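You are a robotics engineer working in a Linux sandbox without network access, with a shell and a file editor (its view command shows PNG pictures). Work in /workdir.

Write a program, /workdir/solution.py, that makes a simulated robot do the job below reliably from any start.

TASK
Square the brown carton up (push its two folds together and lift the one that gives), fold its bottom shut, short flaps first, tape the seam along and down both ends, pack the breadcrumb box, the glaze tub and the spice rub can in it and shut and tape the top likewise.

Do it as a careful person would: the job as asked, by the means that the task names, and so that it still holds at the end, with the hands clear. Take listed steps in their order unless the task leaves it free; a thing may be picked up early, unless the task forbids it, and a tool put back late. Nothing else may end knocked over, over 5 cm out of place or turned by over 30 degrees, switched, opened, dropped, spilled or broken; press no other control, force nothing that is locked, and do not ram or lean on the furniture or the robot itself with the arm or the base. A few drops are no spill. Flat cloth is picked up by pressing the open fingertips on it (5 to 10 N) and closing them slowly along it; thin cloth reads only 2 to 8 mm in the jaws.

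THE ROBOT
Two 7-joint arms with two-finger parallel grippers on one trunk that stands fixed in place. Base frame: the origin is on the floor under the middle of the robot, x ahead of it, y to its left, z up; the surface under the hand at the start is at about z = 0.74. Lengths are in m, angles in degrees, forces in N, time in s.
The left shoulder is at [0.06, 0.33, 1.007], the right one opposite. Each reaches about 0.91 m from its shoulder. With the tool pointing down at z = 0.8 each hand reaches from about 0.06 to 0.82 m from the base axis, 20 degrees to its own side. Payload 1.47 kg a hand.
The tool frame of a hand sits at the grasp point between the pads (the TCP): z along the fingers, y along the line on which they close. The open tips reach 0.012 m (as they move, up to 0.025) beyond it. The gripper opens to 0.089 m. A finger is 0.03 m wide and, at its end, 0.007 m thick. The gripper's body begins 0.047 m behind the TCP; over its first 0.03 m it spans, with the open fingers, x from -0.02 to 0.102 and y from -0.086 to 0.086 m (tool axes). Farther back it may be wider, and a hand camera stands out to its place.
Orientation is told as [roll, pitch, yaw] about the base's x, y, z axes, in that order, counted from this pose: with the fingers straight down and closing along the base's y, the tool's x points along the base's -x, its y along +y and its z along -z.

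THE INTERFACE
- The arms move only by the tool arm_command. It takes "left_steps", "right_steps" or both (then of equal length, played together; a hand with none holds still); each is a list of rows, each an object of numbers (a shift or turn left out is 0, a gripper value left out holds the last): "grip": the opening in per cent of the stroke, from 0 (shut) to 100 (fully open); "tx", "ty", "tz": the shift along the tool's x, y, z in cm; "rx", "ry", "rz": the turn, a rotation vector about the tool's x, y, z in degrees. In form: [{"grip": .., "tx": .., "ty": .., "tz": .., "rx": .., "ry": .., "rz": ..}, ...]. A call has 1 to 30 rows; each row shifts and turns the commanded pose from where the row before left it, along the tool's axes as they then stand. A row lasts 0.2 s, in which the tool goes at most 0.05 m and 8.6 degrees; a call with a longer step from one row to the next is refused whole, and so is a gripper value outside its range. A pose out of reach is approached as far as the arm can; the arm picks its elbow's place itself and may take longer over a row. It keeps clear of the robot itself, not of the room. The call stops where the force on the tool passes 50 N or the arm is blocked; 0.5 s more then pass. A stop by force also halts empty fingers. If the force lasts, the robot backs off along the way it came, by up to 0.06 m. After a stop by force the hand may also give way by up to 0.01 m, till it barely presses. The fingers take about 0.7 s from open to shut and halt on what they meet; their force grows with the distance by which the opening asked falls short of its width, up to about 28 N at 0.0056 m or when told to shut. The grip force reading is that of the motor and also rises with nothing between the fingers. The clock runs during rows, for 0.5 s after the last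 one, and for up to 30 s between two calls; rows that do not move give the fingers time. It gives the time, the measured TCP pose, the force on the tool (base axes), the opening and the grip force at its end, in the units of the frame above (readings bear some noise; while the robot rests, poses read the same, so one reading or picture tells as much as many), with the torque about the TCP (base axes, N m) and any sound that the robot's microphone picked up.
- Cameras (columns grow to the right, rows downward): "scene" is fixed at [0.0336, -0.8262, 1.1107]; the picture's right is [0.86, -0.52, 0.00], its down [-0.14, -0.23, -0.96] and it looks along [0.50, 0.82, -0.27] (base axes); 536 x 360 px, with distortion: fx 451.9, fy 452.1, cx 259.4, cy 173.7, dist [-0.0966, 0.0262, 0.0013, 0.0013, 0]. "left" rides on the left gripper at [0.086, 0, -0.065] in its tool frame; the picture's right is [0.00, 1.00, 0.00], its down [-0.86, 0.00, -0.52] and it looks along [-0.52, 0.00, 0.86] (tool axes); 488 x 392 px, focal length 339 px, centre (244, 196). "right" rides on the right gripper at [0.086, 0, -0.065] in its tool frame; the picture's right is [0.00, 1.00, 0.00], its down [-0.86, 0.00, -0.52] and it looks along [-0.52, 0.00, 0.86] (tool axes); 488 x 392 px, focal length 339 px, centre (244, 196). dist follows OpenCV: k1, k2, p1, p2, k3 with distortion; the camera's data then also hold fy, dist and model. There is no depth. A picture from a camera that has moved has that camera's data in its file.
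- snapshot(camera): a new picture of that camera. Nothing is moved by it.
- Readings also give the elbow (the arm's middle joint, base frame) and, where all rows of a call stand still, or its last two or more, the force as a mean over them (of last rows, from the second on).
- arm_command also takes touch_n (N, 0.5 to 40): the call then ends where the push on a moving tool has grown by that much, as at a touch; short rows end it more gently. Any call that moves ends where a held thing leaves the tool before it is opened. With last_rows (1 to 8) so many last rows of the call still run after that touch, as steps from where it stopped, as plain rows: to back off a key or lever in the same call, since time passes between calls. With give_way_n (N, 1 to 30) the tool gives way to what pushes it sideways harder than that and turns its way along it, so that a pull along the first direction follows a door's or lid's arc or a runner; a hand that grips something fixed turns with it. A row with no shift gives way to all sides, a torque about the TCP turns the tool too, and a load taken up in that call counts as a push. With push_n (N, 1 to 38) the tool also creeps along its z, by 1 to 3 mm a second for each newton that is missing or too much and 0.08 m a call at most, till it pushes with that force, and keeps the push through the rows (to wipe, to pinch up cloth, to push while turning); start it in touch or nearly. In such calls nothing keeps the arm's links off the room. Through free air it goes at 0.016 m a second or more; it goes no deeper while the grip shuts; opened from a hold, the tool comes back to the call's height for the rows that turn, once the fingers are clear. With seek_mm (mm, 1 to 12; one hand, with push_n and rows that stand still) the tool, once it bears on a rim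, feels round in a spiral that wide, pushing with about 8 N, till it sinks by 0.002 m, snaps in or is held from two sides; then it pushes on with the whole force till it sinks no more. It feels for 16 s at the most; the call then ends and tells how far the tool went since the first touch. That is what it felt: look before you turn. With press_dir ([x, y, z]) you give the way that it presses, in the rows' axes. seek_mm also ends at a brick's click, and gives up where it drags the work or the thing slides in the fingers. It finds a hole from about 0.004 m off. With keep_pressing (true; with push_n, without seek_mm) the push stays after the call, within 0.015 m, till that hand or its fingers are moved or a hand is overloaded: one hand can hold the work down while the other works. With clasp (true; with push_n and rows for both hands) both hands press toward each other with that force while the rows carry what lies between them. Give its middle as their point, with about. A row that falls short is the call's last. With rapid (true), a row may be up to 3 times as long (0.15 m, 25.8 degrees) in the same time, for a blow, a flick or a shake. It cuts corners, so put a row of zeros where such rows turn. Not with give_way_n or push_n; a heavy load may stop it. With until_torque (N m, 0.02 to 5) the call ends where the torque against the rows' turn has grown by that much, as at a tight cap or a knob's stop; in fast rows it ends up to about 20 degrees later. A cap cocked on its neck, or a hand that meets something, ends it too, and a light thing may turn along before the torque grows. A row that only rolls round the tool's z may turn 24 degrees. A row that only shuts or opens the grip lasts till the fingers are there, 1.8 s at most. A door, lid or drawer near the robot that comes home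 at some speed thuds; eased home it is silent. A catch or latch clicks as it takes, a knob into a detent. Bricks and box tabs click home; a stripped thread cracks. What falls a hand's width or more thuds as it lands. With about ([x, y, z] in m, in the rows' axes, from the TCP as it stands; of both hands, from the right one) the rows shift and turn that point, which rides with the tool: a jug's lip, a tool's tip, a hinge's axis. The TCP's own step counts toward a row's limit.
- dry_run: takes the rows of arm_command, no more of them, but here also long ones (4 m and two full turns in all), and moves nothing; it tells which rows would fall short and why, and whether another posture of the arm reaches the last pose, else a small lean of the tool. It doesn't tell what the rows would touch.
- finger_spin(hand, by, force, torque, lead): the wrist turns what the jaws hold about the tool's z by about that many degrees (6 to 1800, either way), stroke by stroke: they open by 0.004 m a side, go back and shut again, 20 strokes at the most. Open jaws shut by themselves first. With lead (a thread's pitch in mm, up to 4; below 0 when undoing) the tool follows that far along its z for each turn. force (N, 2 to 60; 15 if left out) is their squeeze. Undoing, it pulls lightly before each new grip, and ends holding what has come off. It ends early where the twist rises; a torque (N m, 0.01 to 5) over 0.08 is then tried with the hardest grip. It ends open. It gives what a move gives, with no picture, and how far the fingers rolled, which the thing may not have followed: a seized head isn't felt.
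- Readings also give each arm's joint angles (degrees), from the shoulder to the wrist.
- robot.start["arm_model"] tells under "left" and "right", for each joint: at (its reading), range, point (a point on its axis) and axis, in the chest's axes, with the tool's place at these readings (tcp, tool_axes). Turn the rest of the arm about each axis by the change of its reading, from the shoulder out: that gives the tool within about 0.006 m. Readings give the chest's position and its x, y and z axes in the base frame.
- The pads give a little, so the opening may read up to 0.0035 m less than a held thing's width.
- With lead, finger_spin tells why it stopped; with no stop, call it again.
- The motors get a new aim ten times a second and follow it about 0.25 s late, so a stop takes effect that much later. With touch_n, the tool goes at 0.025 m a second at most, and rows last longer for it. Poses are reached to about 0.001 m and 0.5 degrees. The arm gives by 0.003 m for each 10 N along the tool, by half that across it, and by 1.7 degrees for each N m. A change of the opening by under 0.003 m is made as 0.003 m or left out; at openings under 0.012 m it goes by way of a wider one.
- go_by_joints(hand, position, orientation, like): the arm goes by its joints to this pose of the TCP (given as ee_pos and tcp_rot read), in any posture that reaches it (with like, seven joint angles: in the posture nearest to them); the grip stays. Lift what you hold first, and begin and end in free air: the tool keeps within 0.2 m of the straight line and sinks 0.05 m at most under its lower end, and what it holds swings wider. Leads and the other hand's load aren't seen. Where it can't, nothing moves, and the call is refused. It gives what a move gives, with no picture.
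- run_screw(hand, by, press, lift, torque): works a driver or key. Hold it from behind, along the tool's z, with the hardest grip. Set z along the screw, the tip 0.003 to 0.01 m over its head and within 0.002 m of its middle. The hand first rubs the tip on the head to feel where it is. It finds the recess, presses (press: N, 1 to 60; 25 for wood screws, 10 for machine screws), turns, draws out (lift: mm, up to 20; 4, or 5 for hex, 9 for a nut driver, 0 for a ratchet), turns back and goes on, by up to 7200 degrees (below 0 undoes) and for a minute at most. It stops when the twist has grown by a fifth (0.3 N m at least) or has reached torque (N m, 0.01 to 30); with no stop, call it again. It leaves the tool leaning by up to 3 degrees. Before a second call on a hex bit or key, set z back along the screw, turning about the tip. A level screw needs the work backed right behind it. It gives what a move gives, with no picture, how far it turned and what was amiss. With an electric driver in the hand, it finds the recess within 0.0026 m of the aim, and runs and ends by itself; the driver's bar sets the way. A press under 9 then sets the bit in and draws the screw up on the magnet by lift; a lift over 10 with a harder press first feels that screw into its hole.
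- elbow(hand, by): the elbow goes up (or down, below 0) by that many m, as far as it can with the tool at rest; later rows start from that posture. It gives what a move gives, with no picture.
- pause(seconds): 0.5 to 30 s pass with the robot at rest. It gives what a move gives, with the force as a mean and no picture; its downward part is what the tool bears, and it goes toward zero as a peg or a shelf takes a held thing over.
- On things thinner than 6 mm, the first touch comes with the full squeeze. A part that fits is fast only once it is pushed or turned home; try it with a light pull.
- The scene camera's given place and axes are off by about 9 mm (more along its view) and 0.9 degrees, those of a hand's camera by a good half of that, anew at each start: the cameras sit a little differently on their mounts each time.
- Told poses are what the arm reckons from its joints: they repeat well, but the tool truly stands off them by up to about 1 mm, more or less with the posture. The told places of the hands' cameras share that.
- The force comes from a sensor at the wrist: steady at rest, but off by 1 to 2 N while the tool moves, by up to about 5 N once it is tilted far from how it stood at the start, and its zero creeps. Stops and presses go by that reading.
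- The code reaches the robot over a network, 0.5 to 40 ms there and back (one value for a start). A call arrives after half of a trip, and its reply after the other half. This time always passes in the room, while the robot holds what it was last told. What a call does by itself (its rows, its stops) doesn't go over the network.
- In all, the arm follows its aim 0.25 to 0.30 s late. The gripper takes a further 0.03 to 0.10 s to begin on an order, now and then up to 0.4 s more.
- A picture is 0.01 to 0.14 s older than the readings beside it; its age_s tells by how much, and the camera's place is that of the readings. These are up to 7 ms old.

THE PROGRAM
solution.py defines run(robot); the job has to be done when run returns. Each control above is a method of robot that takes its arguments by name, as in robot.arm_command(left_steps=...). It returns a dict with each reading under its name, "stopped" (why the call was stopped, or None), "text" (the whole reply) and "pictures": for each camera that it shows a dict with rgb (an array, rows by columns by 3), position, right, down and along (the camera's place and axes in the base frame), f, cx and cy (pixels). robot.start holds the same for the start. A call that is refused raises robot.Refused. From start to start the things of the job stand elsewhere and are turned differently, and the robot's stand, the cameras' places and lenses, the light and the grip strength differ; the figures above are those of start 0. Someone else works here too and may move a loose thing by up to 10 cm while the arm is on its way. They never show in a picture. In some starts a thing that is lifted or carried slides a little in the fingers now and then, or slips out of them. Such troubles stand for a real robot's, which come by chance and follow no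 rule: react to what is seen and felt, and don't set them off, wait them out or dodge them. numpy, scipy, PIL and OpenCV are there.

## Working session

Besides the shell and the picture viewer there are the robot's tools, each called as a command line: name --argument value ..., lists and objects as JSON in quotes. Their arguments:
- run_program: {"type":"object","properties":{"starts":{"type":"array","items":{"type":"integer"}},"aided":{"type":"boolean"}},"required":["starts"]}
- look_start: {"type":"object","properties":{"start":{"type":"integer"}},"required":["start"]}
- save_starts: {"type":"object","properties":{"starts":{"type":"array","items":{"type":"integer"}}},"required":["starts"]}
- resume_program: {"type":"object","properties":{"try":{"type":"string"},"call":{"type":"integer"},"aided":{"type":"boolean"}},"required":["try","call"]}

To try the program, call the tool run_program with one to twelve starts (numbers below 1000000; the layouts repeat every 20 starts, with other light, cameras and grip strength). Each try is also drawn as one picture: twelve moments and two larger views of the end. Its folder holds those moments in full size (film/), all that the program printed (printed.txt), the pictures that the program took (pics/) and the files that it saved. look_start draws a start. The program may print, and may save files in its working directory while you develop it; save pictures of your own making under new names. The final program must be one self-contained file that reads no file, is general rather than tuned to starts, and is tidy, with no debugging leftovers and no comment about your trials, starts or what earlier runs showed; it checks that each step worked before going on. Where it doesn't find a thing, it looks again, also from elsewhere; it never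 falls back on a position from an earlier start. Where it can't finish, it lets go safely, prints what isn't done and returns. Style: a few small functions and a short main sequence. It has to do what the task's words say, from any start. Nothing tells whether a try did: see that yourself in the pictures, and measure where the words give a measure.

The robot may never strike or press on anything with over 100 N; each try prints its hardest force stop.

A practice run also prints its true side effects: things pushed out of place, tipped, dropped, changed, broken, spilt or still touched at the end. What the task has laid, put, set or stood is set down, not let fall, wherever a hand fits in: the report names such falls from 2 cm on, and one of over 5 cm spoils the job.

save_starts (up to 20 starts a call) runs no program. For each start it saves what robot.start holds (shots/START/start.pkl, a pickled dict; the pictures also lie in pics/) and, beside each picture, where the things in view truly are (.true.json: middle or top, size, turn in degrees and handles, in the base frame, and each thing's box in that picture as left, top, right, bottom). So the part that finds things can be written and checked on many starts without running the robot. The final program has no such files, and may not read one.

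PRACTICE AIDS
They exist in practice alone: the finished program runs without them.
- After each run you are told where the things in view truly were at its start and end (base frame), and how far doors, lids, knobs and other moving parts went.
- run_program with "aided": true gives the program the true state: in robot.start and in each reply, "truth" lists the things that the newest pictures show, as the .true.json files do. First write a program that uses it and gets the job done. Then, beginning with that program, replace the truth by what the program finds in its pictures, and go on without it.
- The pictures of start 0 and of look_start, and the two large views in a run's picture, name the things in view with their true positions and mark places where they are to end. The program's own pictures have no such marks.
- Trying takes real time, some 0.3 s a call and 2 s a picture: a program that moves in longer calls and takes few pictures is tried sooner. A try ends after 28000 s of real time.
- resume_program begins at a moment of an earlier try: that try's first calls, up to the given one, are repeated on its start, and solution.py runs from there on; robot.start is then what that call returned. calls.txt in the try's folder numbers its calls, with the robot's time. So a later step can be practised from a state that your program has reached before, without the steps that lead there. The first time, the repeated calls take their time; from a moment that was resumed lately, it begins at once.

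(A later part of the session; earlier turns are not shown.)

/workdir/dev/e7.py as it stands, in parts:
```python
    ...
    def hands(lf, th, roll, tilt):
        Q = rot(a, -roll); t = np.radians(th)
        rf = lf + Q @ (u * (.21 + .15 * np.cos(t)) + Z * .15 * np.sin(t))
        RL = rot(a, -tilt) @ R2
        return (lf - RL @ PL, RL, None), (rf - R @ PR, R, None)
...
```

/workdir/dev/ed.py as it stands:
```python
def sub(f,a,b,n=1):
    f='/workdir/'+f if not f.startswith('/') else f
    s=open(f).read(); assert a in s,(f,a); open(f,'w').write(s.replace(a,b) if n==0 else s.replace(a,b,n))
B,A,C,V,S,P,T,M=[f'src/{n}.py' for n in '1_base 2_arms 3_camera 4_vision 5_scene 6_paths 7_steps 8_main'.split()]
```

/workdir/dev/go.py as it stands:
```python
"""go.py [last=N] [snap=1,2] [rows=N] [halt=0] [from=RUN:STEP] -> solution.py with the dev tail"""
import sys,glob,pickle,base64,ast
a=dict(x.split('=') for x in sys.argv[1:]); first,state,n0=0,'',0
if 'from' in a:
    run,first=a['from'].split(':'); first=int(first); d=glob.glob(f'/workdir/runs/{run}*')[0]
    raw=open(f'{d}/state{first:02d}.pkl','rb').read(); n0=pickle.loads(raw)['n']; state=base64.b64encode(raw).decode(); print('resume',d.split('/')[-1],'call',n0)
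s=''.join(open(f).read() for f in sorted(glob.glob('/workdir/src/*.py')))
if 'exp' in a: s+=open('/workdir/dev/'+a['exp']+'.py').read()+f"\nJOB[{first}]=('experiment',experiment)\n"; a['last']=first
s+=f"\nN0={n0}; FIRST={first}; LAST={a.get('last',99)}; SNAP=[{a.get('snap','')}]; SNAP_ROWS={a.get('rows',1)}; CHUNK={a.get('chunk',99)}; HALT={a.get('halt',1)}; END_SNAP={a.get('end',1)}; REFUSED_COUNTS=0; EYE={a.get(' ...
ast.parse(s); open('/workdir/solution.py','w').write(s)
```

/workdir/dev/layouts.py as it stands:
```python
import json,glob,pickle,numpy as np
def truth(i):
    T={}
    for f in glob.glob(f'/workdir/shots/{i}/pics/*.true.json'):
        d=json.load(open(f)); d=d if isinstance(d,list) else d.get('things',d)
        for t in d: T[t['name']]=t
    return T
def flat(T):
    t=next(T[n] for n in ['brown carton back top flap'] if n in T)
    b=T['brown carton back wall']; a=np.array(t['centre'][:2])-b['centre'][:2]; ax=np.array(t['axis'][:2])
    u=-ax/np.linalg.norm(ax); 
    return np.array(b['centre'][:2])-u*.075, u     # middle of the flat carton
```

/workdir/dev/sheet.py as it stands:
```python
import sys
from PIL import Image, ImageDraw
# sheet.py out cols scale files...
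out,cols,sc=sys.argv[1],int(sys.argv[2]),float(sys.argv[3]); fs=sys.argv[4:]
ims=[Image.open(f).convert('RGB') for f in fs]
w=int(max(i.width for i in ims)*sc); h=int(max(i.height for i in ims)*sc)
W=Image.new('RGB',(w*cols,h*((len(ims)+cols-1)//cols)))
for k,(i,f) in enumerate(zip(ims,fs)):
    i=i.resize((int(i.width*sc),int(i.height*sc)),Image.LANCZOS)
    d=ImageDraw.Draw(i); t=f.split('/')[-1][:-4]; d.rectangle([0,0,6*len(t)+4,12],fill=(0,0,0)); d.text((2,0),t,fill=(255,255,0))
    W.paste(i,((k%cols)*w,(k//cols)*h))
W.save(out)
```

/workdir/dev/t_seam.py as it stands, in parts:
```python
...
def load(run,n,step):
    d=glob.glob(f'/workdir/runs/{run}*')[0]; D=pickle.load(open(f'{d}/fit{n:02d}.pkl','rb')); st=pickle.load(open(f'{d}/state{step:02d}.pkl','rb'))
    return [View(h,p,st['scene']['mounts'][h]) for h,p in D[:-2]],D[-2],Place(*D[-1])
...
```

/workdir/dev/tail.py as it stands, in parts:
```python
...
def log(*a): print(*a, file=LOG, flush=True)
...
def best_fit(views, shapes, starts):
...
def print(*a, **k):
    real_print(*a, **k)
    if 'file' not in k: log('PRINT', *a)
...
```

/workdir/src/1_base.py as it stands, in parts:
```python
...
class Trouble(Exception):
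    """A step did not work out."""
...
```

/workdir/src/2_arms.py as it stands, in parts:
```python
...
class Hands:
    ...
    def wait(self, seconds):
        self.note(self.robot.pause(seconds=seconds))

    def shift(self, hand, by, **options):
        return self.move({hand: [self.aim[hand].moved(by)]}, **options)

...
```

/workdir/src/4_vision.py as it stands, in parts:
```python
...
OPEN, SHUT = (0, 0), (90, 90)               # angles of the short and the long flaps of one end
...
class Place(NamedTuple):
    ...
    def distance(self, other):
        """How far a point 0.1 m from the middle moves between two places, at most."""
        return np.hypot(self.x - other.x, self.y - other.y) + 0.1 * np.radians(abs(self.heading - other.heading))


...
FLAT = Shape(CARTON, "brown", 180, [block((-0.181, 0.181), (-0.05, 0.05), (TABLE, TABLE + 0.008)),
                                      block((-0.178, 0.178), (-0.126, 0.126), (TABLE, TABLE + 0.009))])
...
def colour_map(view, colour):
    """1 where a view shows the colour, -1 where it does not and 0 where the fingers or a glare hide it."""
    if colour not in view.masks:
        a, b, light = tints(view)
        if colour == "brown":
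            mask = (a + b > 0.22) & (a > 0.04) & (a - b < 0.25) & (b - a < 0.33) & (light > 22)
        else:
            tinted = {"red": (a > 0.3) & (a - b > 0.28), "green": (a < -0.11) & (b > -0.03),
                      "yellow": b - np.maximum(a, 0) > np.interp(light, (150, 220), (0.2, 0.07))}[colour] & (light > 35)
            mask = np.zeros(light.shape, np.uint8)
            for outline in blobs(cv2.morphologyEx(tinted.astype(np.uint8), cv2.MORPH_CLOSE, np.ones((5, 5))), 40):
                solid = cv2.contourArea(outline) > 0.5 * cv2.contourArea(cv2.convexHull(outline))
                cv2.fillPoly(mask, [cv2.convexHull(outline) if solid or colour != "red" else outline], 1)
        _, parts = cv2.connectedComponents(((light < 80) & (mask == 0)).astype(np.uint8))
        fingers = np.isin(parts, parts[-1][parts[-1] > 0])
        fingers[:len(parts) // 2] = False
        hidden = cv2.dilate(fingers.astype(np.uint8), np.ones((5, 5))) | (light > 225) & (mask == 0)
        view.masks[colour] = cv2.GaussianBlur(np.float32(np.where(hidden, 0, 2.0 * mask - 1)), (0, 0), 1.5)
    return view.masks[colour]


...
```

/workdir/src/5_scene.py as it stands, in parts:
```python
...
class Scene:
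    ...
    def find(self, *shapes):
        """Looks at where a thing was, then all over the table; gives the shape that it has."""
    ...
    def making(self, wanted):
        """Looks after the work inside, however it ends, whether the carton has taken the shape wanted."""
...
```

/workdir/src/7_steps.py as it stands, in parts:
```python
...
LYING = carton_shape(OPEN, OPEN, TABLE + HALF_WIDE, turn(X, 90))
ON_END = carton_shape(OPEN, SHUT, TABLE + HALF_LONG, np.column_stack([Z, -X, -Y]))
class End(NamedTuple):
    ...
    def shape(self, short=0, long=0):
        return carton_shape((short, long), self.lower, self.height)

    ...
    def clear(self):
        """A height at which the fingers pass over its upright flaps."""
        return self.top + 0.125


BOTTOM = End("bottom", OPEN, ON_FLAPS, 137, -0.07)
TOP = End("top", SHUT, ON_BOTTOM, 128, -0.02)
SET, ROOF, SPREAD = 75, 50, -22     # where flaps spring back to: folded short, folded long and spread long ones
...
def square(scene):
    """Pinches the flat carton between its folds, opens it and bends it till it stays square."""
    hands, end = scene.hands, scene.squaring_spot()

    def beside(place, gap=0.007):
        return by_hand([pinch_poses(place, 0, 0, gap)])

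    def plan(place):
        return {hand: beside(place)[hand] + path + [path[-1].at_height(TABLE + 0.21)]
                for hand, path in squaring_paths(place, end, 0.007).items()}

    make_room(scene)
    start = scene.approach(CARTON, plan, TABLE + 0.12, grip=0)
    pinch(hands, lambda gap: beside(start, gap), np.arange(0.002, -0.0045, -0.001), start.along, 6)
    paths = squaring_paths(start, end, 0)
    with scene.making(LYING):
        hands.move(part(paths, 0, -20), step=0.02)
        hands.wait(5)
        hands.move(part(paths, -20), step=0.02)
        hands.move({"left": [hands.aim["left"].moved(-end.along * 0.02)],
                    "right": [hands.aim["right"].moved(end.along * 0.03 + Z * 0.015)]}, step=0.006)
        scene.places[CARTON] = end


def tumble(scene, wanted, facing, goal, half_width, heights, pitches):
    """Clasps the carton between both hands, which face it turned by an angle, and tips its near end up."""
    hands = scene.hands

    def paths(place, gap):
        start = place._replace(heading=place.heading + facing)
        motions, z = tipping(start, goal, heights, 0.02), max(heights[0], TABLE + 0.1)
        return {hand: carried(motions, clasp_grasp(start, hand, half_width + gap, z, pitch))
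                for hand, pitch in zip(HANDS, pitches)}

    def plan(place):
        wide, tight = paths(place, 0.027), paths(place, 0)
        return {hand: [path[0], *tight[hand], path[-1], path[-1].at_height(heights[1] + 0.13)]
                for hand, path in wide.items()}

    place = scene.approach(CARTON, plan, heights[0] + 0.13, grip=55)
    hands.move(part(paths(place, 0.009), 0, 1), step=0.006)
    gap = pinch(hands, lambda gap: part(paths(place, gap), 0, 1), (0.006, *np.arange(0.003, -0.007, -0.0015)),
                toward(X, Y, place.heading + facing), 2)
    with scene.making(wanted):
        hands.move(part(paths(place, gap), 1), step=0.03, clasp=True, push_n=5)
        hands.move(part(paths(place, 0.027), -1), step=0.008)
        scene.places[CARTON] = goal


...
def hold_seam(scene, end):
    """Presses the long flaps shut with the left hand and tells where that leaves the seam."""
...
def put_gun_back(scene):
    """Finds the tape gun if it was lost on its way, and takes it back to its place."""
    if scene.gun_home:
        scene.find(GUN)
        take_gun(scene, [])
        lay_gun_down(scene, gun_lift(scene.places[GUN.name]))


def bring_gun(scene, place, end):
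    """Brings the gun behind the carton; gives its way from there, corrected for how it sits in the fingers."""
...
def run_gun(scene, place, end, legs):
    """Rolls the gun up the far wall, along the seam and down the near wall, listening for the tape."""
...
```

run_program --starts '[29,32,34,36]' --aided true

```text
start 29: the program ran to its end; ended at 866 s after 514 calls; force stops 0; side effects: none; picture: runs/061_start29/film.png
truly, at the start (base frame, m): breadcrumb box middle [0.364, 0.116, 0.76], turned -106.0 degrees; brown carton inside top [0.356, -0.095, 0.818], turned -103.0 degrees; glaze tub middle [0.506, 0.123, 0.761], turned -120.0 degrees; spice rub can middle [0.343, 0.245, 0.758], turned 16.0 degrees; brown carton back top flap middle [0.452, -0.272, 0.751], turned to 0.0 degrees (shut 90.0, open 0.0); brown carton front top flap middle [0.486, -0.126, 0.742], turned to 0.0 degrees (shut 90.0, open 0.0); brown carton left top flap middle [0.489, -0.095, 0.748], turned to 0.0 degrees (shut 90.0, open 0.0); brown carton back wall middle [0.366, -0.252, 0.751], turned to 178.0 degrees (shut 90.0, open 0.0); brown carton left wall middle [0.406, -0.076, 0.748], turned to 2.0 degrees (shut 90.0, open 0.0); carton leaflet middle [0.782, -0.107, 0.873], turned -106.0 degrees; red tape gun middle [0.524, -0.465, 0.769], turned 10.0 degrees; brown carton left bottom flap middle [0.324, -0.057, 0.748], turned to 0.0 degrees (shut 90.0, open 0.0); brown carton back bottom flap middle [0.279, -0.231, 0.751], turned to 0.0 degrees (shut 90.0, open 0.0); brown carton front bottom flap middle [0.313, -0.085, 0.742], turned to 0.0 degrees (shut 90.0, open 0.0)
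truly, at the end (base frame, m): brown carton middle [0.49, -0.186, 0.792], turned -170.0 degrees; brown carton back top flap middle [0.464, -0.074, 0.843], turned to 90.2 degrees (shut 90.0, open 0.0); brown carton right top flap middle [0.405, -0.123, 0.839], turned to 89.9 degrees (shut 90.0, open 0.0); brown carton left top flap middle [0.541, -0.1, 0.839], turned to 89.9 degrees (shut 90.0, open 0.0); brown carton front top flap middle [0.483, -0.149, 0.843], turned to 90.1 degrees (shut 90.0, open 0.0); brown carton back wall middle [0.457, -0.036, 0.792], turned to 92.1 degrees (shut 90.0, open 0.0); brown carton right wall middle [0.368, -0.131, 0.792], turned to 87.9 degrees (shut 90.0, open 0.0); brown carton left wall middle [0.578, -0.092, 0.792], turned to 87.9 degrees (shut 90.0, open 0.0); red tape gun middle [0.528, -0.464, 0.769], turned 11.0 degrees
truly, parts that move: brown carton back top flap turns from 90 (shut) to 0 (open) degrees: 0 at the start, -47.7 to 90.3 on the way, 90.2 at the end; brown carton front top flap turns from 90 (shut) to 0 (open) degrees: 0 at the start, -43.7 to 90.3 on the way, 90.1 at the end; brown carton left top flap turns from 90 (shut) to 0 (open) degrees: 0 at the start, 0 to 123.7 on the way, 89.9 at the end; brown carton back wall turns from 90 (shut) to 0 (open) degrees: 178 at the start, 45 to 178 on the way, 92.1 at the end; brown carton left wall turns from 90 (shut) to 0 (open) degrees: 2 at the start, 2 to 135.1 on the way, 87.9 at the end; brown carton left bottom flap turns from 90 (shut) to 0 (open) degrees: 0 at the start, 0 to 136.7 on the way, 89.7 at the end; brown carton back bottom flap turns from 90 (shut) to 0 (open) degrees: 0 at the start, -2.1 to 90.3 on the way, 90 at the end; brown carton front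 bottom flap turns from 90 (shut) to 0 (open) degrees: 0 at the start, 0 to 90.3 on the way, 90 at the end

start 32: the program ran to its end; ended at 867 s after 506 calls; force stops 0; side effects: none; picture: runs/061_start32/film.png
truly, at the start (base frame, m): brown carton middle [0.565, -0.075, 0.742], turned -109.0 degrees; breadcrumb box middle [0.474, 0.108, 0.76], turned -171.0 degrees; brown carton inside top [0.523, -0.06, 0.818], turned -109.0 degrees; glaze tub middle [0.446, 0.2, 0.761], turned 49.0 degrees; spice rub can middle [0.668, 0.189, 0.758], turned 104.0 degrees; brown carton back bottom flap middle [0.432, -0.187, 0.751], turned to 0.0 degrees (shut 90.0, open 0.0); brown carton back wall middle [0.516, -0.216, 0.751], turned to 178.0 degrees (shut 90.0, open 0.0); brown carton front bottom flap middle [0.481, -0.046, 0.742], turned to 0.0 degrees (shut 90.0, open 0.0); brown carton left bottom flap middle [0.495, -0.018, 0.748], turned to 0.0 degrees (shut 90.0, open 0.0); brown carton left wall middle [0.575, -0.046, 0.748], turned to 2.0 degrees (shut 90.0, open 0.0); brown carton back top flap middle [0.6, -0.245, 0.751], turned to 0.0 degrees (shut 90.0, open 0.0); brown carton front top flap middle [0.649, -0.104, 0.742], turned to 0.0 degrees (shut 90.0, open 0.0); brown carton left top flap middle [0.655, -0.074, 0.748], turned to 0.0 degrees (shut 90.0, open 0.0); carton leaflet middle [0.834, -0.148, 0.873], turned -90.0 degrees; red tape gun middle [0.559, -0.484, 0.769], turned 10.0 degrees
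truly, at the end (base frame, m): brown carton middle [0.511, -0.188, 0.792], turned -173.0 degrees; brown carton back top flap middle [0.49, -0.075, 0.843], turned to 90.2 degrees (shut 90.0, open 0.0); brown carton right top flap middle [0.43, -0.12, 0.839], turned to 89.9 degrees (shut 90.0, open 0.0); brown carton front top flap middle [0.506, -0.151, 0.843], turned to 90.2 degrees (shut 90.0, open 0.0); brown carton left top flap middle [0.567, -0.105, 0.839], turned to 89.9 degrees (shut 90.0, open 0.0); brown carton back wall middle [0.485, -0.037, 0.792], turned to 92.5 degrees (shut 90.0, open 0.0); brown carton right wall middle [0.392, -0.126, 0.792], turned to 87.5 degrees (shut 90.0, open 0.0); brown carton left wall middle [0.604, -0.099, 0.792], turned to 87.5 degrees (shut 90.0, open 0.0)
truly, parts that move: brown carton back bottom flap turns from 90 (shut) to 0 (open) degrees: 0 at the start, -2.1 to 90.3 on the way, 90 at the end; brown carton back wall turns from 90 (shut) to 0 (open) degrees: 178 at the start, 45 to 178 on the way, 92.5 at the end; brown carton front bottom flap turns from 90 (shut) to 0 (open) degrees: 0 at the start, 0 to 90.3 on the way, 90 at the end; brown carton left bottom flap turns from 90 (shut) to 0 (open) degrees: 0 at the start, 0 to 132.5 on the way, 89.7 at the end; brown carton left wall turns from 90 (shut) to 0 (open) degrees: 2 at the start, 2 to 135 on the way, 87.5 at the end; brown carton back top flap turns from 90 (shut) to 0 (open) degrees: 0 at the start, -44.3 to 90.3 on the way, 90.2 at the end; brown carton front top flap turns from 90 (shut) to 0 (open) degrees: 0 at the start, -42.6 to 90.3 on the way, 90.2 at the end; brown carton left top flap turns from 90 (shut) to 0 (open) degrees: 0 at the start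, 0 to 122.1 on the way, 89.9 at the end

start 34: the program ran to its end; ended at 895 s after 522 calls; force stops 0; side effects: none; picture: runs/061_start34/film.png
truly, at the start (base frame, m): breadcrumb box middle [0.597, 0.255, 0.76], turned -118.0 degrees; brown carton inside top [0.425, -0.007, 0.818], turned -120.0 degrees; glaze tub middle [0.453, 0.158, 0.761], turned -107.0 degrees; spice rub can middle [0.285, 0.258, 0.758], turned -127.0 degrees; brown carton back bottom flap middle [0.311, -0.114, 0.751], turned to 0.0 degrees (shut 90.0, open 0.0); brown carton back wall middle [0.388, -0.158, 0.751], turned to 178.0 degrees (shut 90.0, open 0.0); brown carton left bottom flap middle [0.405, 0.04, 0.748], turned to 0.0 degrees (shut 90.0, open 0.0); brown carton front bottom flap middle [0.387, 0.016, 0.742], turned to 0.0 degrees (shut 90.0, open 0.0); brown carton left wall middle [0.479, -0.003, 0.748], turned to 2.0 degrees (shut 90.0, open 0.0); brown carton back top flap middle [0.464, -0.203, 0.751], turned to 0.0 degrees (shut 90.0, open 0.0); brown carton left top flap middle [0.552, -0.046, 0.748], turned to 0.0 degrees (shut 90.0, open 0.0); brown carton front top flap middle [0.54, -0.074, 0.742], turned to 0.0 degrees (shut 90.0, open 0.0); carton leaflet middle [0.744, -0.082, 0.873], turned -102.0 degrees
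truly, at the end (base frame, m): brown carton middle [0.458, -0.175, 0.792], turned -165.0 degrees; brown carton back top flap middle [0.423, -0.065, 0.843], turned to 90.2 degrees (shut 90.0, open 0.0); brown carton left top flap middle [0.503, -0.086, 0.839], turned to 89.9 degrees (shut 90.0, open 0.0); brown carton right top flap middle [0.369, -0.118, 0.839], turned to 89.9 degrees (shut 90.0, open 0.0); brown carton front top flap middle [0.449, -0.138, 0.843], turned to 90.2 degrees (shut 90.0, open 0.0); brown carton back wall middle [0.413, -0.028, 0.792], turned to 92.5 degrees (shut 90.0, open 0.0); red tape gun middle [0.406, -0.413, 0.769], turned 28.0 degrees; brown carton left wall middle [0.539, -0.075, 0.792], turned to 87.5 degrees (shut 90.0, open 0.0); brown carton right wall middle [0.332, -0.129, 0.792], turned to 87.5 degrees (shut 90.0, open 0.0)
truly, parts that move: brown carton back bottom flap turns from 90 (shut) to 0 (open) degrees: 0 at the start, -2 to 90.3 on the way, 90 at the end; brown carton back wall turns from 90 (shut) to 0 (open) degrees: 178 at the start, 45 to 178 on the way, 92.5 at the end; brown carton left bottom flap turns from 90 (shut) to 0 (open) degrees: 0 at the start, 0 to 132.9 on the way, 89.7 at the end; brown carton front bottom flap turns from 90 (shut) to 0 (open) degrees: 0 at the start, 0 to 90.3 on the way, 90 at the end; brown carton left wall turns from 90 (shut) to 0 (open) degrees: 2 at the start, 2 to 135.1 on the way, 87.5 at the end; brown carton back top flap turns from 90 (shut) to 0 (open) degrees: 0 at the start, -44.8 to 90.3 on the way, 90.2 at the end; brown carton left top flap turns from 90 (shut) to 0 (open) degrees: 0 at the start, 0 to 122.8 on the way, 89.9 at the end; brown carton front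 top flap turns from 90 (shut) to 0 (open) degrees: 0 at the start, -44.2 to 90.3 on the way, 90.2 at the end

start 36: the program ran to its end; ended at 897 s after 502 calls; force stops 0; side effects: none; picture: runs/061_start36/film.png
truly, at the start (base frame, m): breadcrumb box middle [0.511, 0.209, 0.76], turned -34.0 degrees; brown carton inside top [0.439, -0.01, 0.818], turned -88.0 degrees; glaze tub middle [0.304, 0.211, 0.761], turned 55.0 degrees; spice rub can middle [0.323, 0.093, 0.758], turned -46.0 degrees; brown carton back bottom flap middle [0.4, -0.161, 0.751], turned to 0.0 degrees (shut 90.0, open 0.0); brown carton back wall middle [0.489, -0.158, 0.751], turned to 178.0 degrees (shut 90.0, open 0.0); brown carton right bottom flap middle [0.405, -0.191, 0.744], turned to -0.0 degrees (shut 90.0, open 0.0); brown carton right wall middle [0.49, -0.189, 0.744], turned to 2.0 degrees (shut 90.0, open 0.0); brown carton back top flap middle [0.577, -0.155, 0.751], turned to 0.0 degrees (shut 90.0, open 0.0); brown carton right top flap middle [0.575, -0.185, 0.744], turned to -0.0 degrees (shut 90.0, open 0.0); brown carton front bottom flap middle [0.394, -0.012, 0.742], turned to 0.0 degrees (shut 90.0, open 0.0); brown carton left bottom flap middle [0.397, 0.019, 0.748], turned to 0.0 degrees (shut 90.0, open 0.0); brown carton left wall middle [0.482, 0.022, 0.748], turned to 2.0 degrees (shut 90.0, open 0.0); carton leaflet middle [0.728, -0.11, 0.873], turned -85.0 degrees; brown carton front top flap middle [0.572, -0.005, 0.742], turned to 0.0 degrees (shut 90.0, open 0.0); brown carton left top flap middle [0.567, 0.025, 0.748], turned to 0.0 degrees (shut 90.0, open 0.0)
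truly, at the end (base frame, m): brown carton middle [0.444, -0.141, 0.792], turned -161.0 degrees; brown carton back top flap middle [0.401, -0.033, 0.843], turned to 90.2 degrees (shut 90.0, open 0.0); brown carton left top flap middle [0.482, -0.048, 0.839], turned to 89.9 degrees (shut 90.0, open 0.0); brown carton front top flap middle [0.432, -0.104, 0.843], turned to 90.2 degrees (shut 90.0, open 0.0); brown carton right top flap middle [0.351, -0.089, 0.839], turned to 89.9 degrees (shut 90.0, open 0.0); brown carton back wall middle [0.389, 0.003, 0.792], turned to 92.4 degrees (shut 90.0, open 0.0); brown carton left wall middle [0.518, -0.034, 0.792], turned to 87.6 degrees (shut 90.0, open 0.0); brown carton right wall middle [0.315, -0.103, 0.792], turned to 87.6 degrees (shut 90.0, open 0.0)
truly, parts that move: brown carton back bottom flap turns from 90 (shut) to 0 (open) degrees: 0 at the start, -2.1 to 90.3 on the way, 90 at the end; brown carton back wall turns from 90 (shut) to 0 (open) degrees: 178 at the start, 45 to 178 on the way, 92.4 at the end; brown carton right bottom flap turns from 90 (shut) to 0 (open) degrees: -0 at the start, -0 to 132.7 on the way, 89.7 at the end; brown carton right wall turns from 90 (shut) to 0 (open) degrees: 2 at the start, 2 to 135 on the way, 87.6 at the end; brown carton back top flap turns from 90 (shut) to 0 (open) degrees: 0 at the start, -44.5 to 90.3 on the way, 90.2 at the end; brown carton right top flap turns from 90 (shut) to 0 (open) degrees: -0 at the start, -0 to 123.6 on the way, 89.9 at the end; brown carton front bottom flap turns from 90 (shut) to 0 (open) degrees: 0 at the start, 0 to 90.3 on the way, 90 at the end; brown carton left bottom flap turns from 90 (shut) to 0 (open) degrees: 0 at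 the start, 0 to 136 on the way, 89.7 at the end
```

```bash
cd /workdir; cat > dev/sum.sh <<'EOF'
#!/bin/bash
# sum.sh RUN : compact summary
for d in /workdir/runs/$1*; do echo "== $(basename $d)"; grep -h "PRINT\|!!!!\|REFUSED" $d/log.txt | cut -c1-160
grep -h "INSIDE#\|SAG\|SEAM#" $d/log.txt | sed 's/ \[.*//; s/ TRUE.*//; s/#[0-9]*//' | tr -s ' ' | tr '\n' ';'; echo
echo "GRIP" $(grep -ho "GRIP[0-9.]*" $d/log.txt | head -1 | cut -c5-) "finds" $(grep -c "FIT#.*find" $d/log.txt) "minfit" $(grep -h "FIT#.*find" $d/log.txt | sed 's/.*\] \([01]\.[0-9]*\) .*/\1/' | sort | head -3) "| still" $(grep -h "FIT#.*still" $d/log.txt | sed 's/.*\] \(-\?[01]\.[0-9]*\) .*/\1/' | sort -n | head -3) "| leant" $(grep -c leant $d/log.txt) "DEV" $(grep -c DEVIATES $d/log.txt) "STRAIN" $(grep -ho "STRAIN[0-9]*" $d/log.txt | cut -c7- | sort -n | tail -1)
grep -h STOP $d/log.txt | sed 's/^\([0-9]*\) [0-9.]* \([^ ]*\) .*STOP/\1 \2/' | grep -v "held thing left" | grep -v "lay_gun_down.*as much\|put_in .*as much" | cut -c1-150
done
EOF
chmod +x dev/sum.sh; dev/sum.sh 061
```

```text
== 061_start29
 SEAM 0.219; SAG -0.5; INSIDE 301 301 0 0; INSIDE 151 314 151 0; INSIDE 102 338 148 102; SEAM 0.208; SAG 0.0;
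GRIP 25.3 finds 30 minfit 0.49 0.80 0.82 | still 0.61 0.64 0.65 | leant 0 DEV 0 STRAIN 6
== 061_start32
 SEAM 0.227; SAG -0.5; INSIDE 269 269 0 0; INSIDE 150 282 150 0; INSIDE 103 362 150 103; SEAM 0.232; SAG 0.0;
GRIP 25.7 finds 30 minfit 0.55 0.73 0.80 | still 0.59 0.64 0.65 | leant 0 DEV 0 STRAIN
== 061_start34
 SEAM 0.203; SAG -0.5; INSIDE 318 318 0 0; INSIDE 152 329 152 0; INSIDE 109 403 155 109; SEAM 0.236; SAG -0.5;
GRIP 20.8 finds 28 minfit FIT#6 survey>find>identify breadcrumb box[0/1] -0.00 [ 0.456 0.21 -1.396] from [0.45 0.2 0. ] (2 views 0.1s) TRUE [0.597, 0.255, 0.76] yaw=-118.0 tilt=0 0.76 0.78 | still 0.61 0.64 0.65 | leant 0 DEV 0 STRAIN
== 061_start36
 SEAM 0.250; SAG -0.5; INSIDE 305 305 0 0; INSIDE 147 269 147 0; INSIDE 103 434 144 103; SEAM 0.248; SAG -0.5;
GRIP 24.5 finds 30 minfit 0.79 0.79 0.79 | still 0.59 0.60 0.61 | leant 0 DEV 0 STRAIN 8
```

View /workdir/runs/061_start29/film.png

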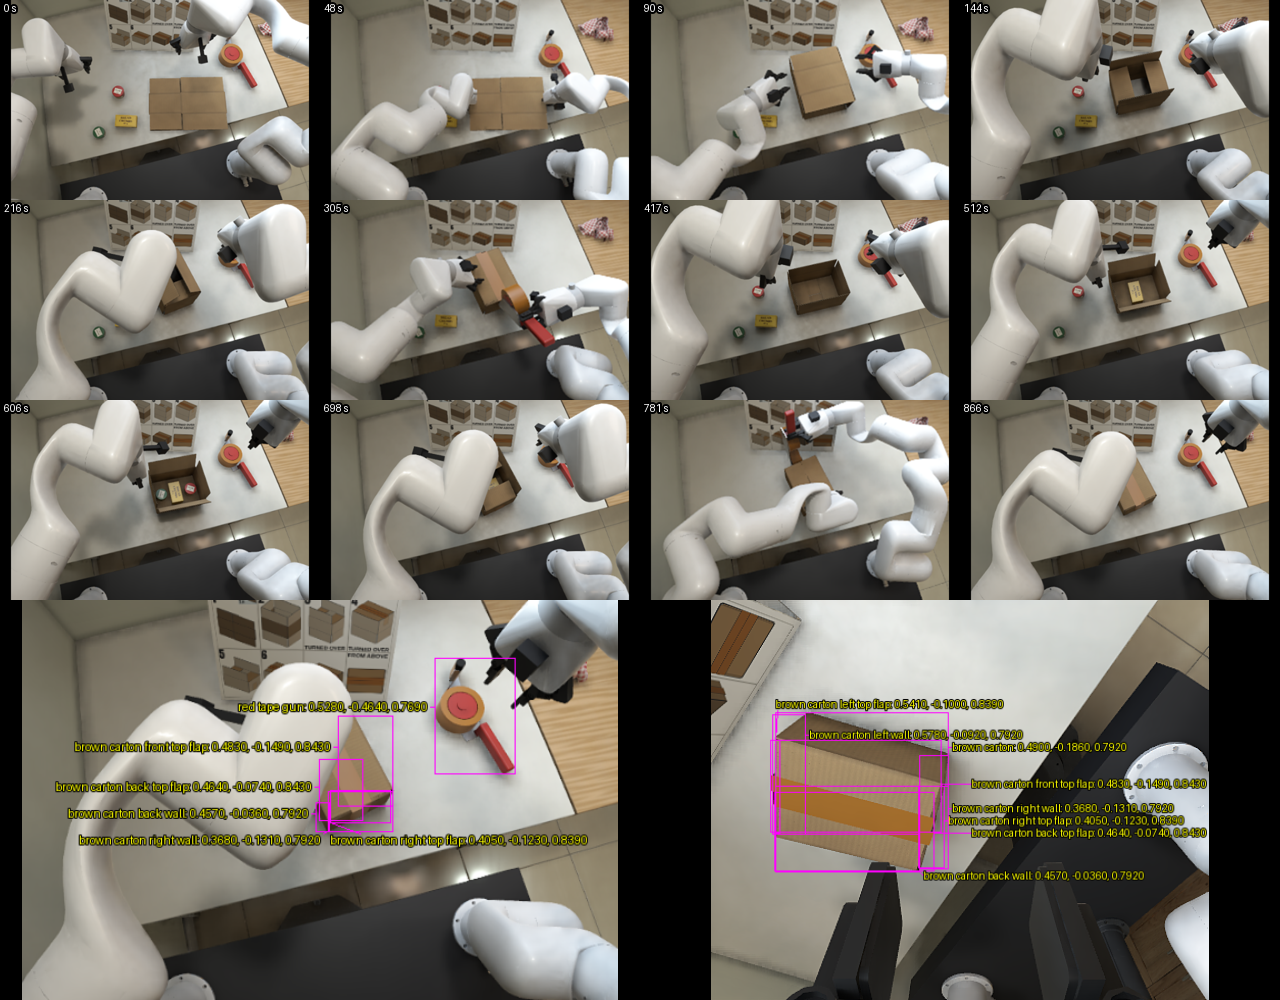

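```bash
cd /workdir && for s in 29 32 34 36; do echo == $s; grep -h "FIT#.*find" runs/061_start$s/log.txt | awk '{for(i=1;i<=NF;i++) if($i ~ /\/[12]\]$/) {if ($(i+1)<0.86) print $1,$2,$(i-1),$i,$(i+1)}}' | sed 's/>find>identify//' | cut -c1-90 | tr '\n' ';'; echo; grep "snap scene" runs/061_start$s/log.txt | grep -o " [lr]W=[0-9]*" | tr -d '\n'; echo; done; grep "====" runs/061_start29/log.txt | sed 's/.*call //; s/)//' | tr '\n' ' '; ls runs/061_start29/pics | wc -l
```

```text
== 29
FIT#15 stand_up>tumble stand_up>tumble>find>identify carton[0/1] 0.49;FIT#30 tape tape>find>identify carton[0/2] 0.83;FIT#31 tape tape>find>identify carton[0/1] 0.83;FIT#32 tape tape>find>identify carton[0/1] 0.82;FIT#50 pack pack>find>identify carton[0/2] 0.85;FIT#51 pack pack>find>identify carton[0/1] 0.85;FIT#52 pack pack>find>identify carton[0/1] 0.85;FIT#56 pack pack>find>identify carton[0/2] 0.84;FIT#57 pack pack>find>identify carton[0/1] 0.84;FIT#58 pack pack>find>identify carton[0/1] 0.84;FIT#66 fold_short_flaps fold_short_flaps>find>identify carton[0/1] 0.80;
 lW=91 rW=91 lW=90 rW=90 lW=90 rW=90 rW=87 lW=88 rW=88 lW=88 rW=88 lW=88 rW=88 rW=88 lW=88 rW=88 lW=88 rW=88 lW=88 rW=88 lW=88 rW=88 lW=88 rW=88 lW=88 rW=88 lW=88 rW=88 rW=88 lW=88 rW=88 lW=88 rW=88 lW=88 rW=88
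== 32
FIT#28 tape tape>find>identify carton[0/2] 0.83;FIT#29 tape tape>find>identify carton[0/1] 0.83;FIT#30 tape tape>find>identify carton[0/1] 0.81;FIT#34 lay_over>tumble lay_over>tumble>find>identify carton[0/1] 0.73;FIT#35 lay_over>tumble lay_over>tumble>find>identify carton[0/1] 0.55;FIT#44 pack pack>find>identify carton[0/2] 0.83;FIT#45 pack pack>find>identify carton[0/1] 0.83;FIT#46 pack pack>find>identify carton[0/1] 0.83;FIT#50 pack pack>find>identify carton[0/2] 0.80;FIT#51 pack pack>find>identify carton[0/1] 0.80;FIT#52 pack pack>find>identify carton[0/1] 0.80;FIT#56 pack pack>find>identify carton[0/2] 0.80;FIT#57 pack pack>find>identify carton[0/1] 0.80;FIT#58 pack pack>find>identify carton[0/1] 0.80;
 lW=91 rW=91 lW=90 rW=90 lW=90 rW=90 rW=87 rW=88 lW=88 rW=88 lW=88 rW=88 rW=88 lW=88 rW=88 lW=88 rW=88 lW=88 rW=88 lW=88 rW=88 lW=88 rW=88 lW=88 rW=88 lW=88 rW=88 rW=88 lW=88 rW=88 lW=88 rW=88 lW=88 rW=88
== 34
FIT#6 survey breadcrumb box[0/1] -0.00;FIT#31 tape tape>find>identify carton[0/2] 0.78;FIT#32 tape tape>find>identify carton[0/1] 0.78;FIT#33 tape tape>find>identify carton[0/1] 0.76;FIT#51 pack pack>find>identify carton[0/2] 0.83;FIT#52 pack pack>find>identify carton[0/1] 0.83;FIT#53 pack pack>find>identify carton[0/1] 0.83;FIT#57 pack pack>find>identify carton[0/2] 0.82;FIT#58 pack pack>find>identify carton[0/1] 0.82;FIT#59 pack pack>find>identify carton[0/1] 0.82;FIT#68 turn_seam>swivel>carry turn_seam>swivel>carry>find>identify carton[0/2] 0.85;FIT#69 turn_seam>swivel>carry turn_seam>swivel>carry>find>identify carton[0/1] 0.85;FIT#70 turn_seam>swivel>carry turn_seam>swivel>carry>find>identify carton[0/1] 0.85;
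 lW=91 rW=91 lW=90 rW=90 lW=90 rW=90 lW=87 rW=87 lW=87 rW=87 lW=88 rW=88 lW=88 rW=88 rW=88 lW=88 rW=88 lW=88 rW=88 lW=88 rW=88 lW=88 rW=88 lW=88 rW=88 lW=88 rW=88 lW=88 rW=88 rW=88 lW=88 rW=88 lW=88 rW=88 lW=88 rW=88
== 36
FIT#20 turn_seam>swivel>carry turn_seam>swivel>carry>find>identify carton[0/2] 0.85;FIT#21 turn_seam>swivel>carry turn_seam>swivel>carry>find>identify carton[0/1] 0.85;FIT#22 turn_seam>swivel>carry turn_seam>swivel>carry>find>identify carton[0/1] 0.85;FIT#31 tape tape>find>identify carton[0/2] 0.84;FIT#32 tape tape>find>identify carton[0/1] 0.84;FIT#33 tape tape>find>identify carton[0/1] 0.81;FIT#45 pack pack>find>identify carton[0/2] 0.84;FIT#46 pack pack>find>identify carton[0/1] 0.84;FIT#47 pack pack>find>identify carton[0/1] 0.84;FIT#51 pack pack>find>identify carton[0/2] 0.82;FIT#52 pack pack>find>identify carton[0/1] 0.82;FIT#53 pack pack>find>identify carton[0/1] 0.82;FIT#57 pack pack>find>identify carton[0/2] 0.79;FIT#58 pack pack>find>identify carton[0/1] 0.79;FIT#59 pack pack>find>identify carton[0/1] 0.79;FIT#81 tape tape>find>identify carton[0/1] 0.85;
 lW=91 rW=91 lW=90 rW=90 lW=90 rW=90 lW=87 rW=87 lW=87 rW=87 lW=88 rW=88 lW=88 rW=88 rW=88 lW=88 rW=88 lW=88 rW=88 lW=88 rW=88 lW=88 rW=88 lW=88 rW=88 lW=88 rW=88 lW=88 rW=88 lW=88 rW=88 lW=88 rW=88 lW=88 rW=88 lW=88 rW=88
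0 19 46 68 88 107 137 218 219 242 262 286 309 331 353 366 386 405 436 512 252
```

```bash
cd /workdir && python3 dev/sheet.py tmp/a.png 1 0.8 runs/061_start36/fit57.jpg runs/061_start34/fit31.jpg runs/061_start32/fit56.jpg
```

```text
(no output)
```

View /workdir/tmp/a.png

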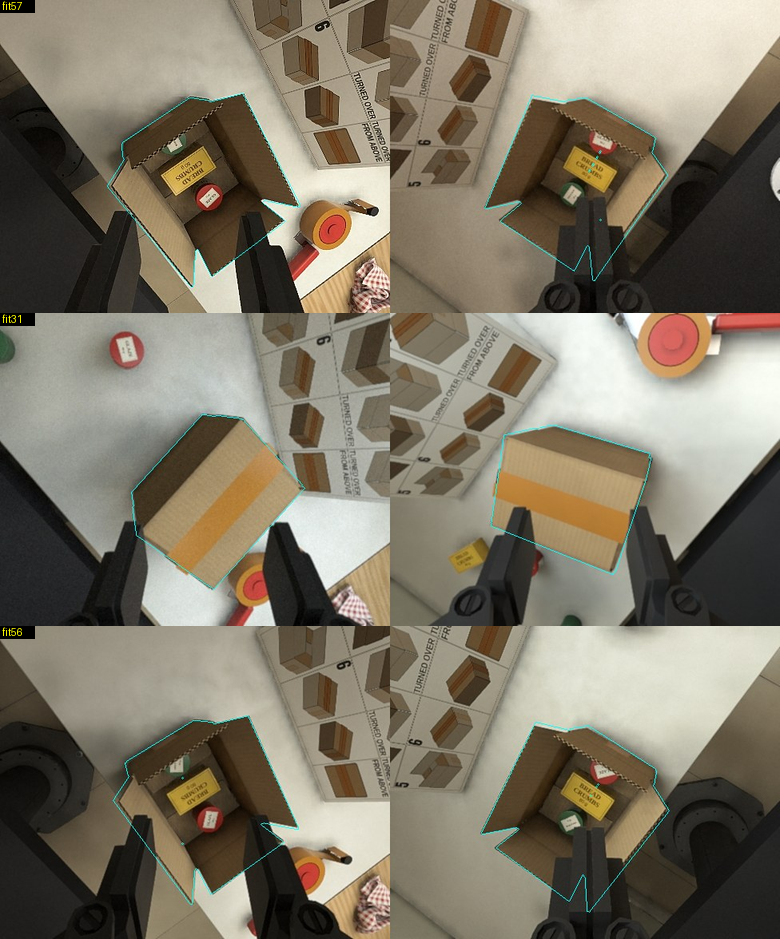

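```bash
cd /workdir && cat dev/t_seam.py | head -30; cat dev/src.py
```

```text
import sys,pickle,glob; exec(open('/workdir/dev/src.py').read())
def load(run,n,step):
    d=glob.glob(f'/workdir/runs/{run}*')[0]; D=pickle.load(open(f'{d}/fit{n:02d}.pkl','rb')); st=pickle.load(open(f'{d}/state{step:02d}.pkl','rb'))
    return [View(h,p,st['scene']['mounts'][h]) for h,p in D[:-2]],D[-2],Place(*D[-1])
def tru(T):
    a,b=(np.array(T[n]['centre']) for n in ('brown carton','brown carton back wall')); return np.r_[(a+b)[:2]/2,T['brown carton']['yaw']]
if __name__=='__main__':
  for run,n in (('053',2),('052',2)):
    vs,T,p0=load(run,n,6); v=vs[0]; print(run,'true',tru(T),'prior',np.array(p0))
    for sh in (-3,0,1.5,3,4.5):
        s=carton_shape(SHUT,OPEN,ON_FLAPS,shear=sh); p=refine(vs,s,refine(vs,s,p0)); print(sh,np.round(p,4),round(overlap(vs,s,p)))
    al=np.arange(-0.1,0.1,0.002); ac=np.arange(-0.09,0.09,0.0005)
    im=v.sample(v.rgb,[[p0.point(a,c,BOTTOM.top) for c in ac] for a in al]); cv2.imwrite(f'/workdir/tmp/seam{run}.png',cv2.resize(im[...,::-1],None,fx=1.5,fy=4))
import sys,glob,pickle,warnings; warnings.simplefilter('ignore')
sys.path.insert(0,'/workdir/dev')
for f in sorted(glob.glob('/workdir/src/*.py')): exec(compile(open(f).read(),f,'exec'))
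np.set_printoptions(precision=3,suppress=True,linewidth=200)
START=pickle.load(open('/workdir/shots/0/start.pkl','rb'))
```

```bash
cd /workdir && cat > dev/t_like.py <<'EOF'
import sys,re; src=open('/workdir/dev/t_seam.py').read().split("if __name__")[0]; exec(src)
W={1:(LYING,FLAT),2:(BOTTOM.shape(),LYING),3:(BOTTOM.shape(SET),BOTTOM.shape()),4:(BOTTOM.shape(SET),),5:(BOTTOM.shape(SET,ROOF),BOTTOM.shape(SET)),6:(BOTTOM.shape(*SHUT),BOTTOM.shape(SET,ROOF)),
8:(ON_END,BOTTOM.shape(*SHUT)),9:(TOP.shape(),ON_END),10:(TOP.shape(0,SPREAD),TOP.shape()),11:(TOP.shape(0,SPREAD),),12:(TOP.shape(0,SPREAD),),13:(TOP.shape(0,SPREAD),),15:(TOP.shape(SET),TOP.shape()),16:(TOP.shape(SET),),17:(TOP.shape(SET,ROOF),TOP.shape(SET)),18:(TOP.shape(*SHUT),TOP.shape(SET,ROOF))}
for run in sys.argv[1:]:
    d=glob.glob(f'/workdir/runs/{run}*')[0]; step=0; last={}
    for l in open(d+'/log.txt'):
        if l.startswith('===='): step=int(l.split()[1])
        m=re.match(r'\s+FIT#(\d+) (\S*find\S*) carton\[\d/(\d)\] (\S+) \[([^\]]*)\]',l)
        if m and step in W and (m[3]=='2' or step==10): last[step]=(int(m[1]),float(m[4]),Place(*map(float,m[5].split())))
    o=run
    for step,(n,old,p) in last.items():
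        vs,T,p0=load(run,n,step); F=[best_fit(vs,[s],[p0]) for s in W[step]]
        o+=f' {step}:{old*100:.0f}>'+'/'.join(f'{f[0]*100:.0f}' for f in F)+(f' d{F[0][2].distance(p)*1000:.0f}' if F[0][2].distance(p)>.0015 else '')
    print(o,flush=True)
EOF
python3 dev/t_like.py 061_start29 061_start36 &
python3 dev/t_like.py 061_start32 061_start34; wait
python3 - <<'EOF'
exec(open('dev/ed.py').read())
sub(V,'''        hidden = cv2.dilate(fingers.astype(np.uint8), np.ones((5, 5))) | (light > 225) & (mask == 0)
''','''        vivid = (colour == "brown") & ((a < -0.11) | (a + b > 0.5))     # goods and tape
        hidden = cv2.dilate(fingers.astype(np.uint8), np.ones((5, 5))) | (vivid | (light > 225)) & (mask == 0)
''')
EOF
python3 dev/t_like.py 061_start29 061_start36 &
python3 dev/t_like.py 061_start32 061_start34; wait
```

```text
061_start29 1:95>95/69 2:88>88/38 3:92>92/57 4:92>92 5:94>94/64 6:83>83/82 8:91>91/47 9:95>95/55 10:95>95/56 11:88>88 12:85>85 13:84>84 15:88>88/80 16:87>87 17:97>97/82 18:94>94/92
061_start32 1:91>91/64 2:93>93/46 3:91>91/58 4:91>91 5:94>94/62 6:83>83/81 8:87>87/56 9:97>97/55 10:92>92/49 11:83>83 12:80>80 13:80>80 15:92>92/84 16:88>88 17:96>96/84 18:88>88/86
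061_start36 1:91>91/26 2:96>96/38 3:95>95/59 4:85>85 5:97>97/63 6:84>84/81 8:90>90/59 9:96>96/56 10:93>93/51 11:84>84 12:82>82 13:79>79 15:93>93/80 16:87>87 17:97>97/78 18:88>88/85
061_start34 1:95>95/25 2:94>94/43 3:92>92/61 4:93>93 5:92>92/67 6:78>78/76 8:91>91/58 9:94>94/60 10:94>94/45 11:86>86 12:83>83 13:82>82 15:92>92/81 16:85>85 17:96>96/76 18:93>93/91
061_start32 1:91>91/63 2:93>93/46 3:91>90/57 4:91>91 5:94>95/63 6:83>95/92 8:87>93/51 9:97>97/55 10:92>92/47 11:83>92 12:80>89 13:80>90 15:92>97/89 16:88>97 17:96>96/84 18:88>97/95
061_start29 1:95>95/69 2:88>88/38 3:92>91/57 4:92>92 5:94>94/64 6:83>93/91 8:91>96/42 9:95>94/55 10:95>95/59 11:88>96 12:85>94 13:84>94 15:88>94/84 d2 16:87>96 17:97>97/82 18:94>97/96 d2
061_start34 1:95>94/67 2:94>94/43 3:92>90/64 4:93>92 5:92>92/68 6:78>90/87 8:91>95/52 9:94>93/59 10:94>93/42 11:86>94 12:83>92 13:82>92 d2 15:92>96/83 16:85>94 17:96>96/76 18:93>97/95
061_start36 1:91>91/26 2:96>96/38 3:95>95/59 4:85>85 5:97>96/65 6:84>96/92 8:90>96/49 d2 9:96>96/56 10:93>93/51 11:84>92 12:82>92 13:79>89 15:93>97/83 16:87>97 17:97>97/78 18:88>98/95
```

```bash
cd /workdir && python3 - <<'EOF'
exec(open('dev/ed.py').read())
sub(T,'''    hands = scene.hands
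    if end.name in scene.taped:
        return
    put_gun_back(scene)
    place = hold_seam(scene, end)
    with scene.making(end.shape(*SHUT)):
        run_gun(scene, place, end, bring_gun(scene, place, end))
        hands.shift("left", Z * 0.05 - place.across * 0.03)
        hands.holding_down.clear()
    if end.name not in scene.taped:
        raise Trouble(f"the tape on the {end.name} is not whole")
''','''    hands = scene.hands
    if end.name not in scene.taped:
        put_gun_back(scene)
        place = hold_seam(scene, end)
        run_gun(scene, place, end, bring_gun(scene, place, end))
        hands.shift("left", Z * 0.05 - place.across * 0.03)
        hands.holding_down.clear()
    scene.find(end.shape(*SHUT))
''')
sub(T,"        hands.wait(5)\n","        hands.wait(10)\n")
EOF
python3 dev/fake.py 3 && python3 dev/go.py halt=0 shows=0 end=0
```

```text
 3 S=0.48 -0.11 F=0.46 -0.13 W=0.49 -0.11 -172 10near0.09 t=635
```

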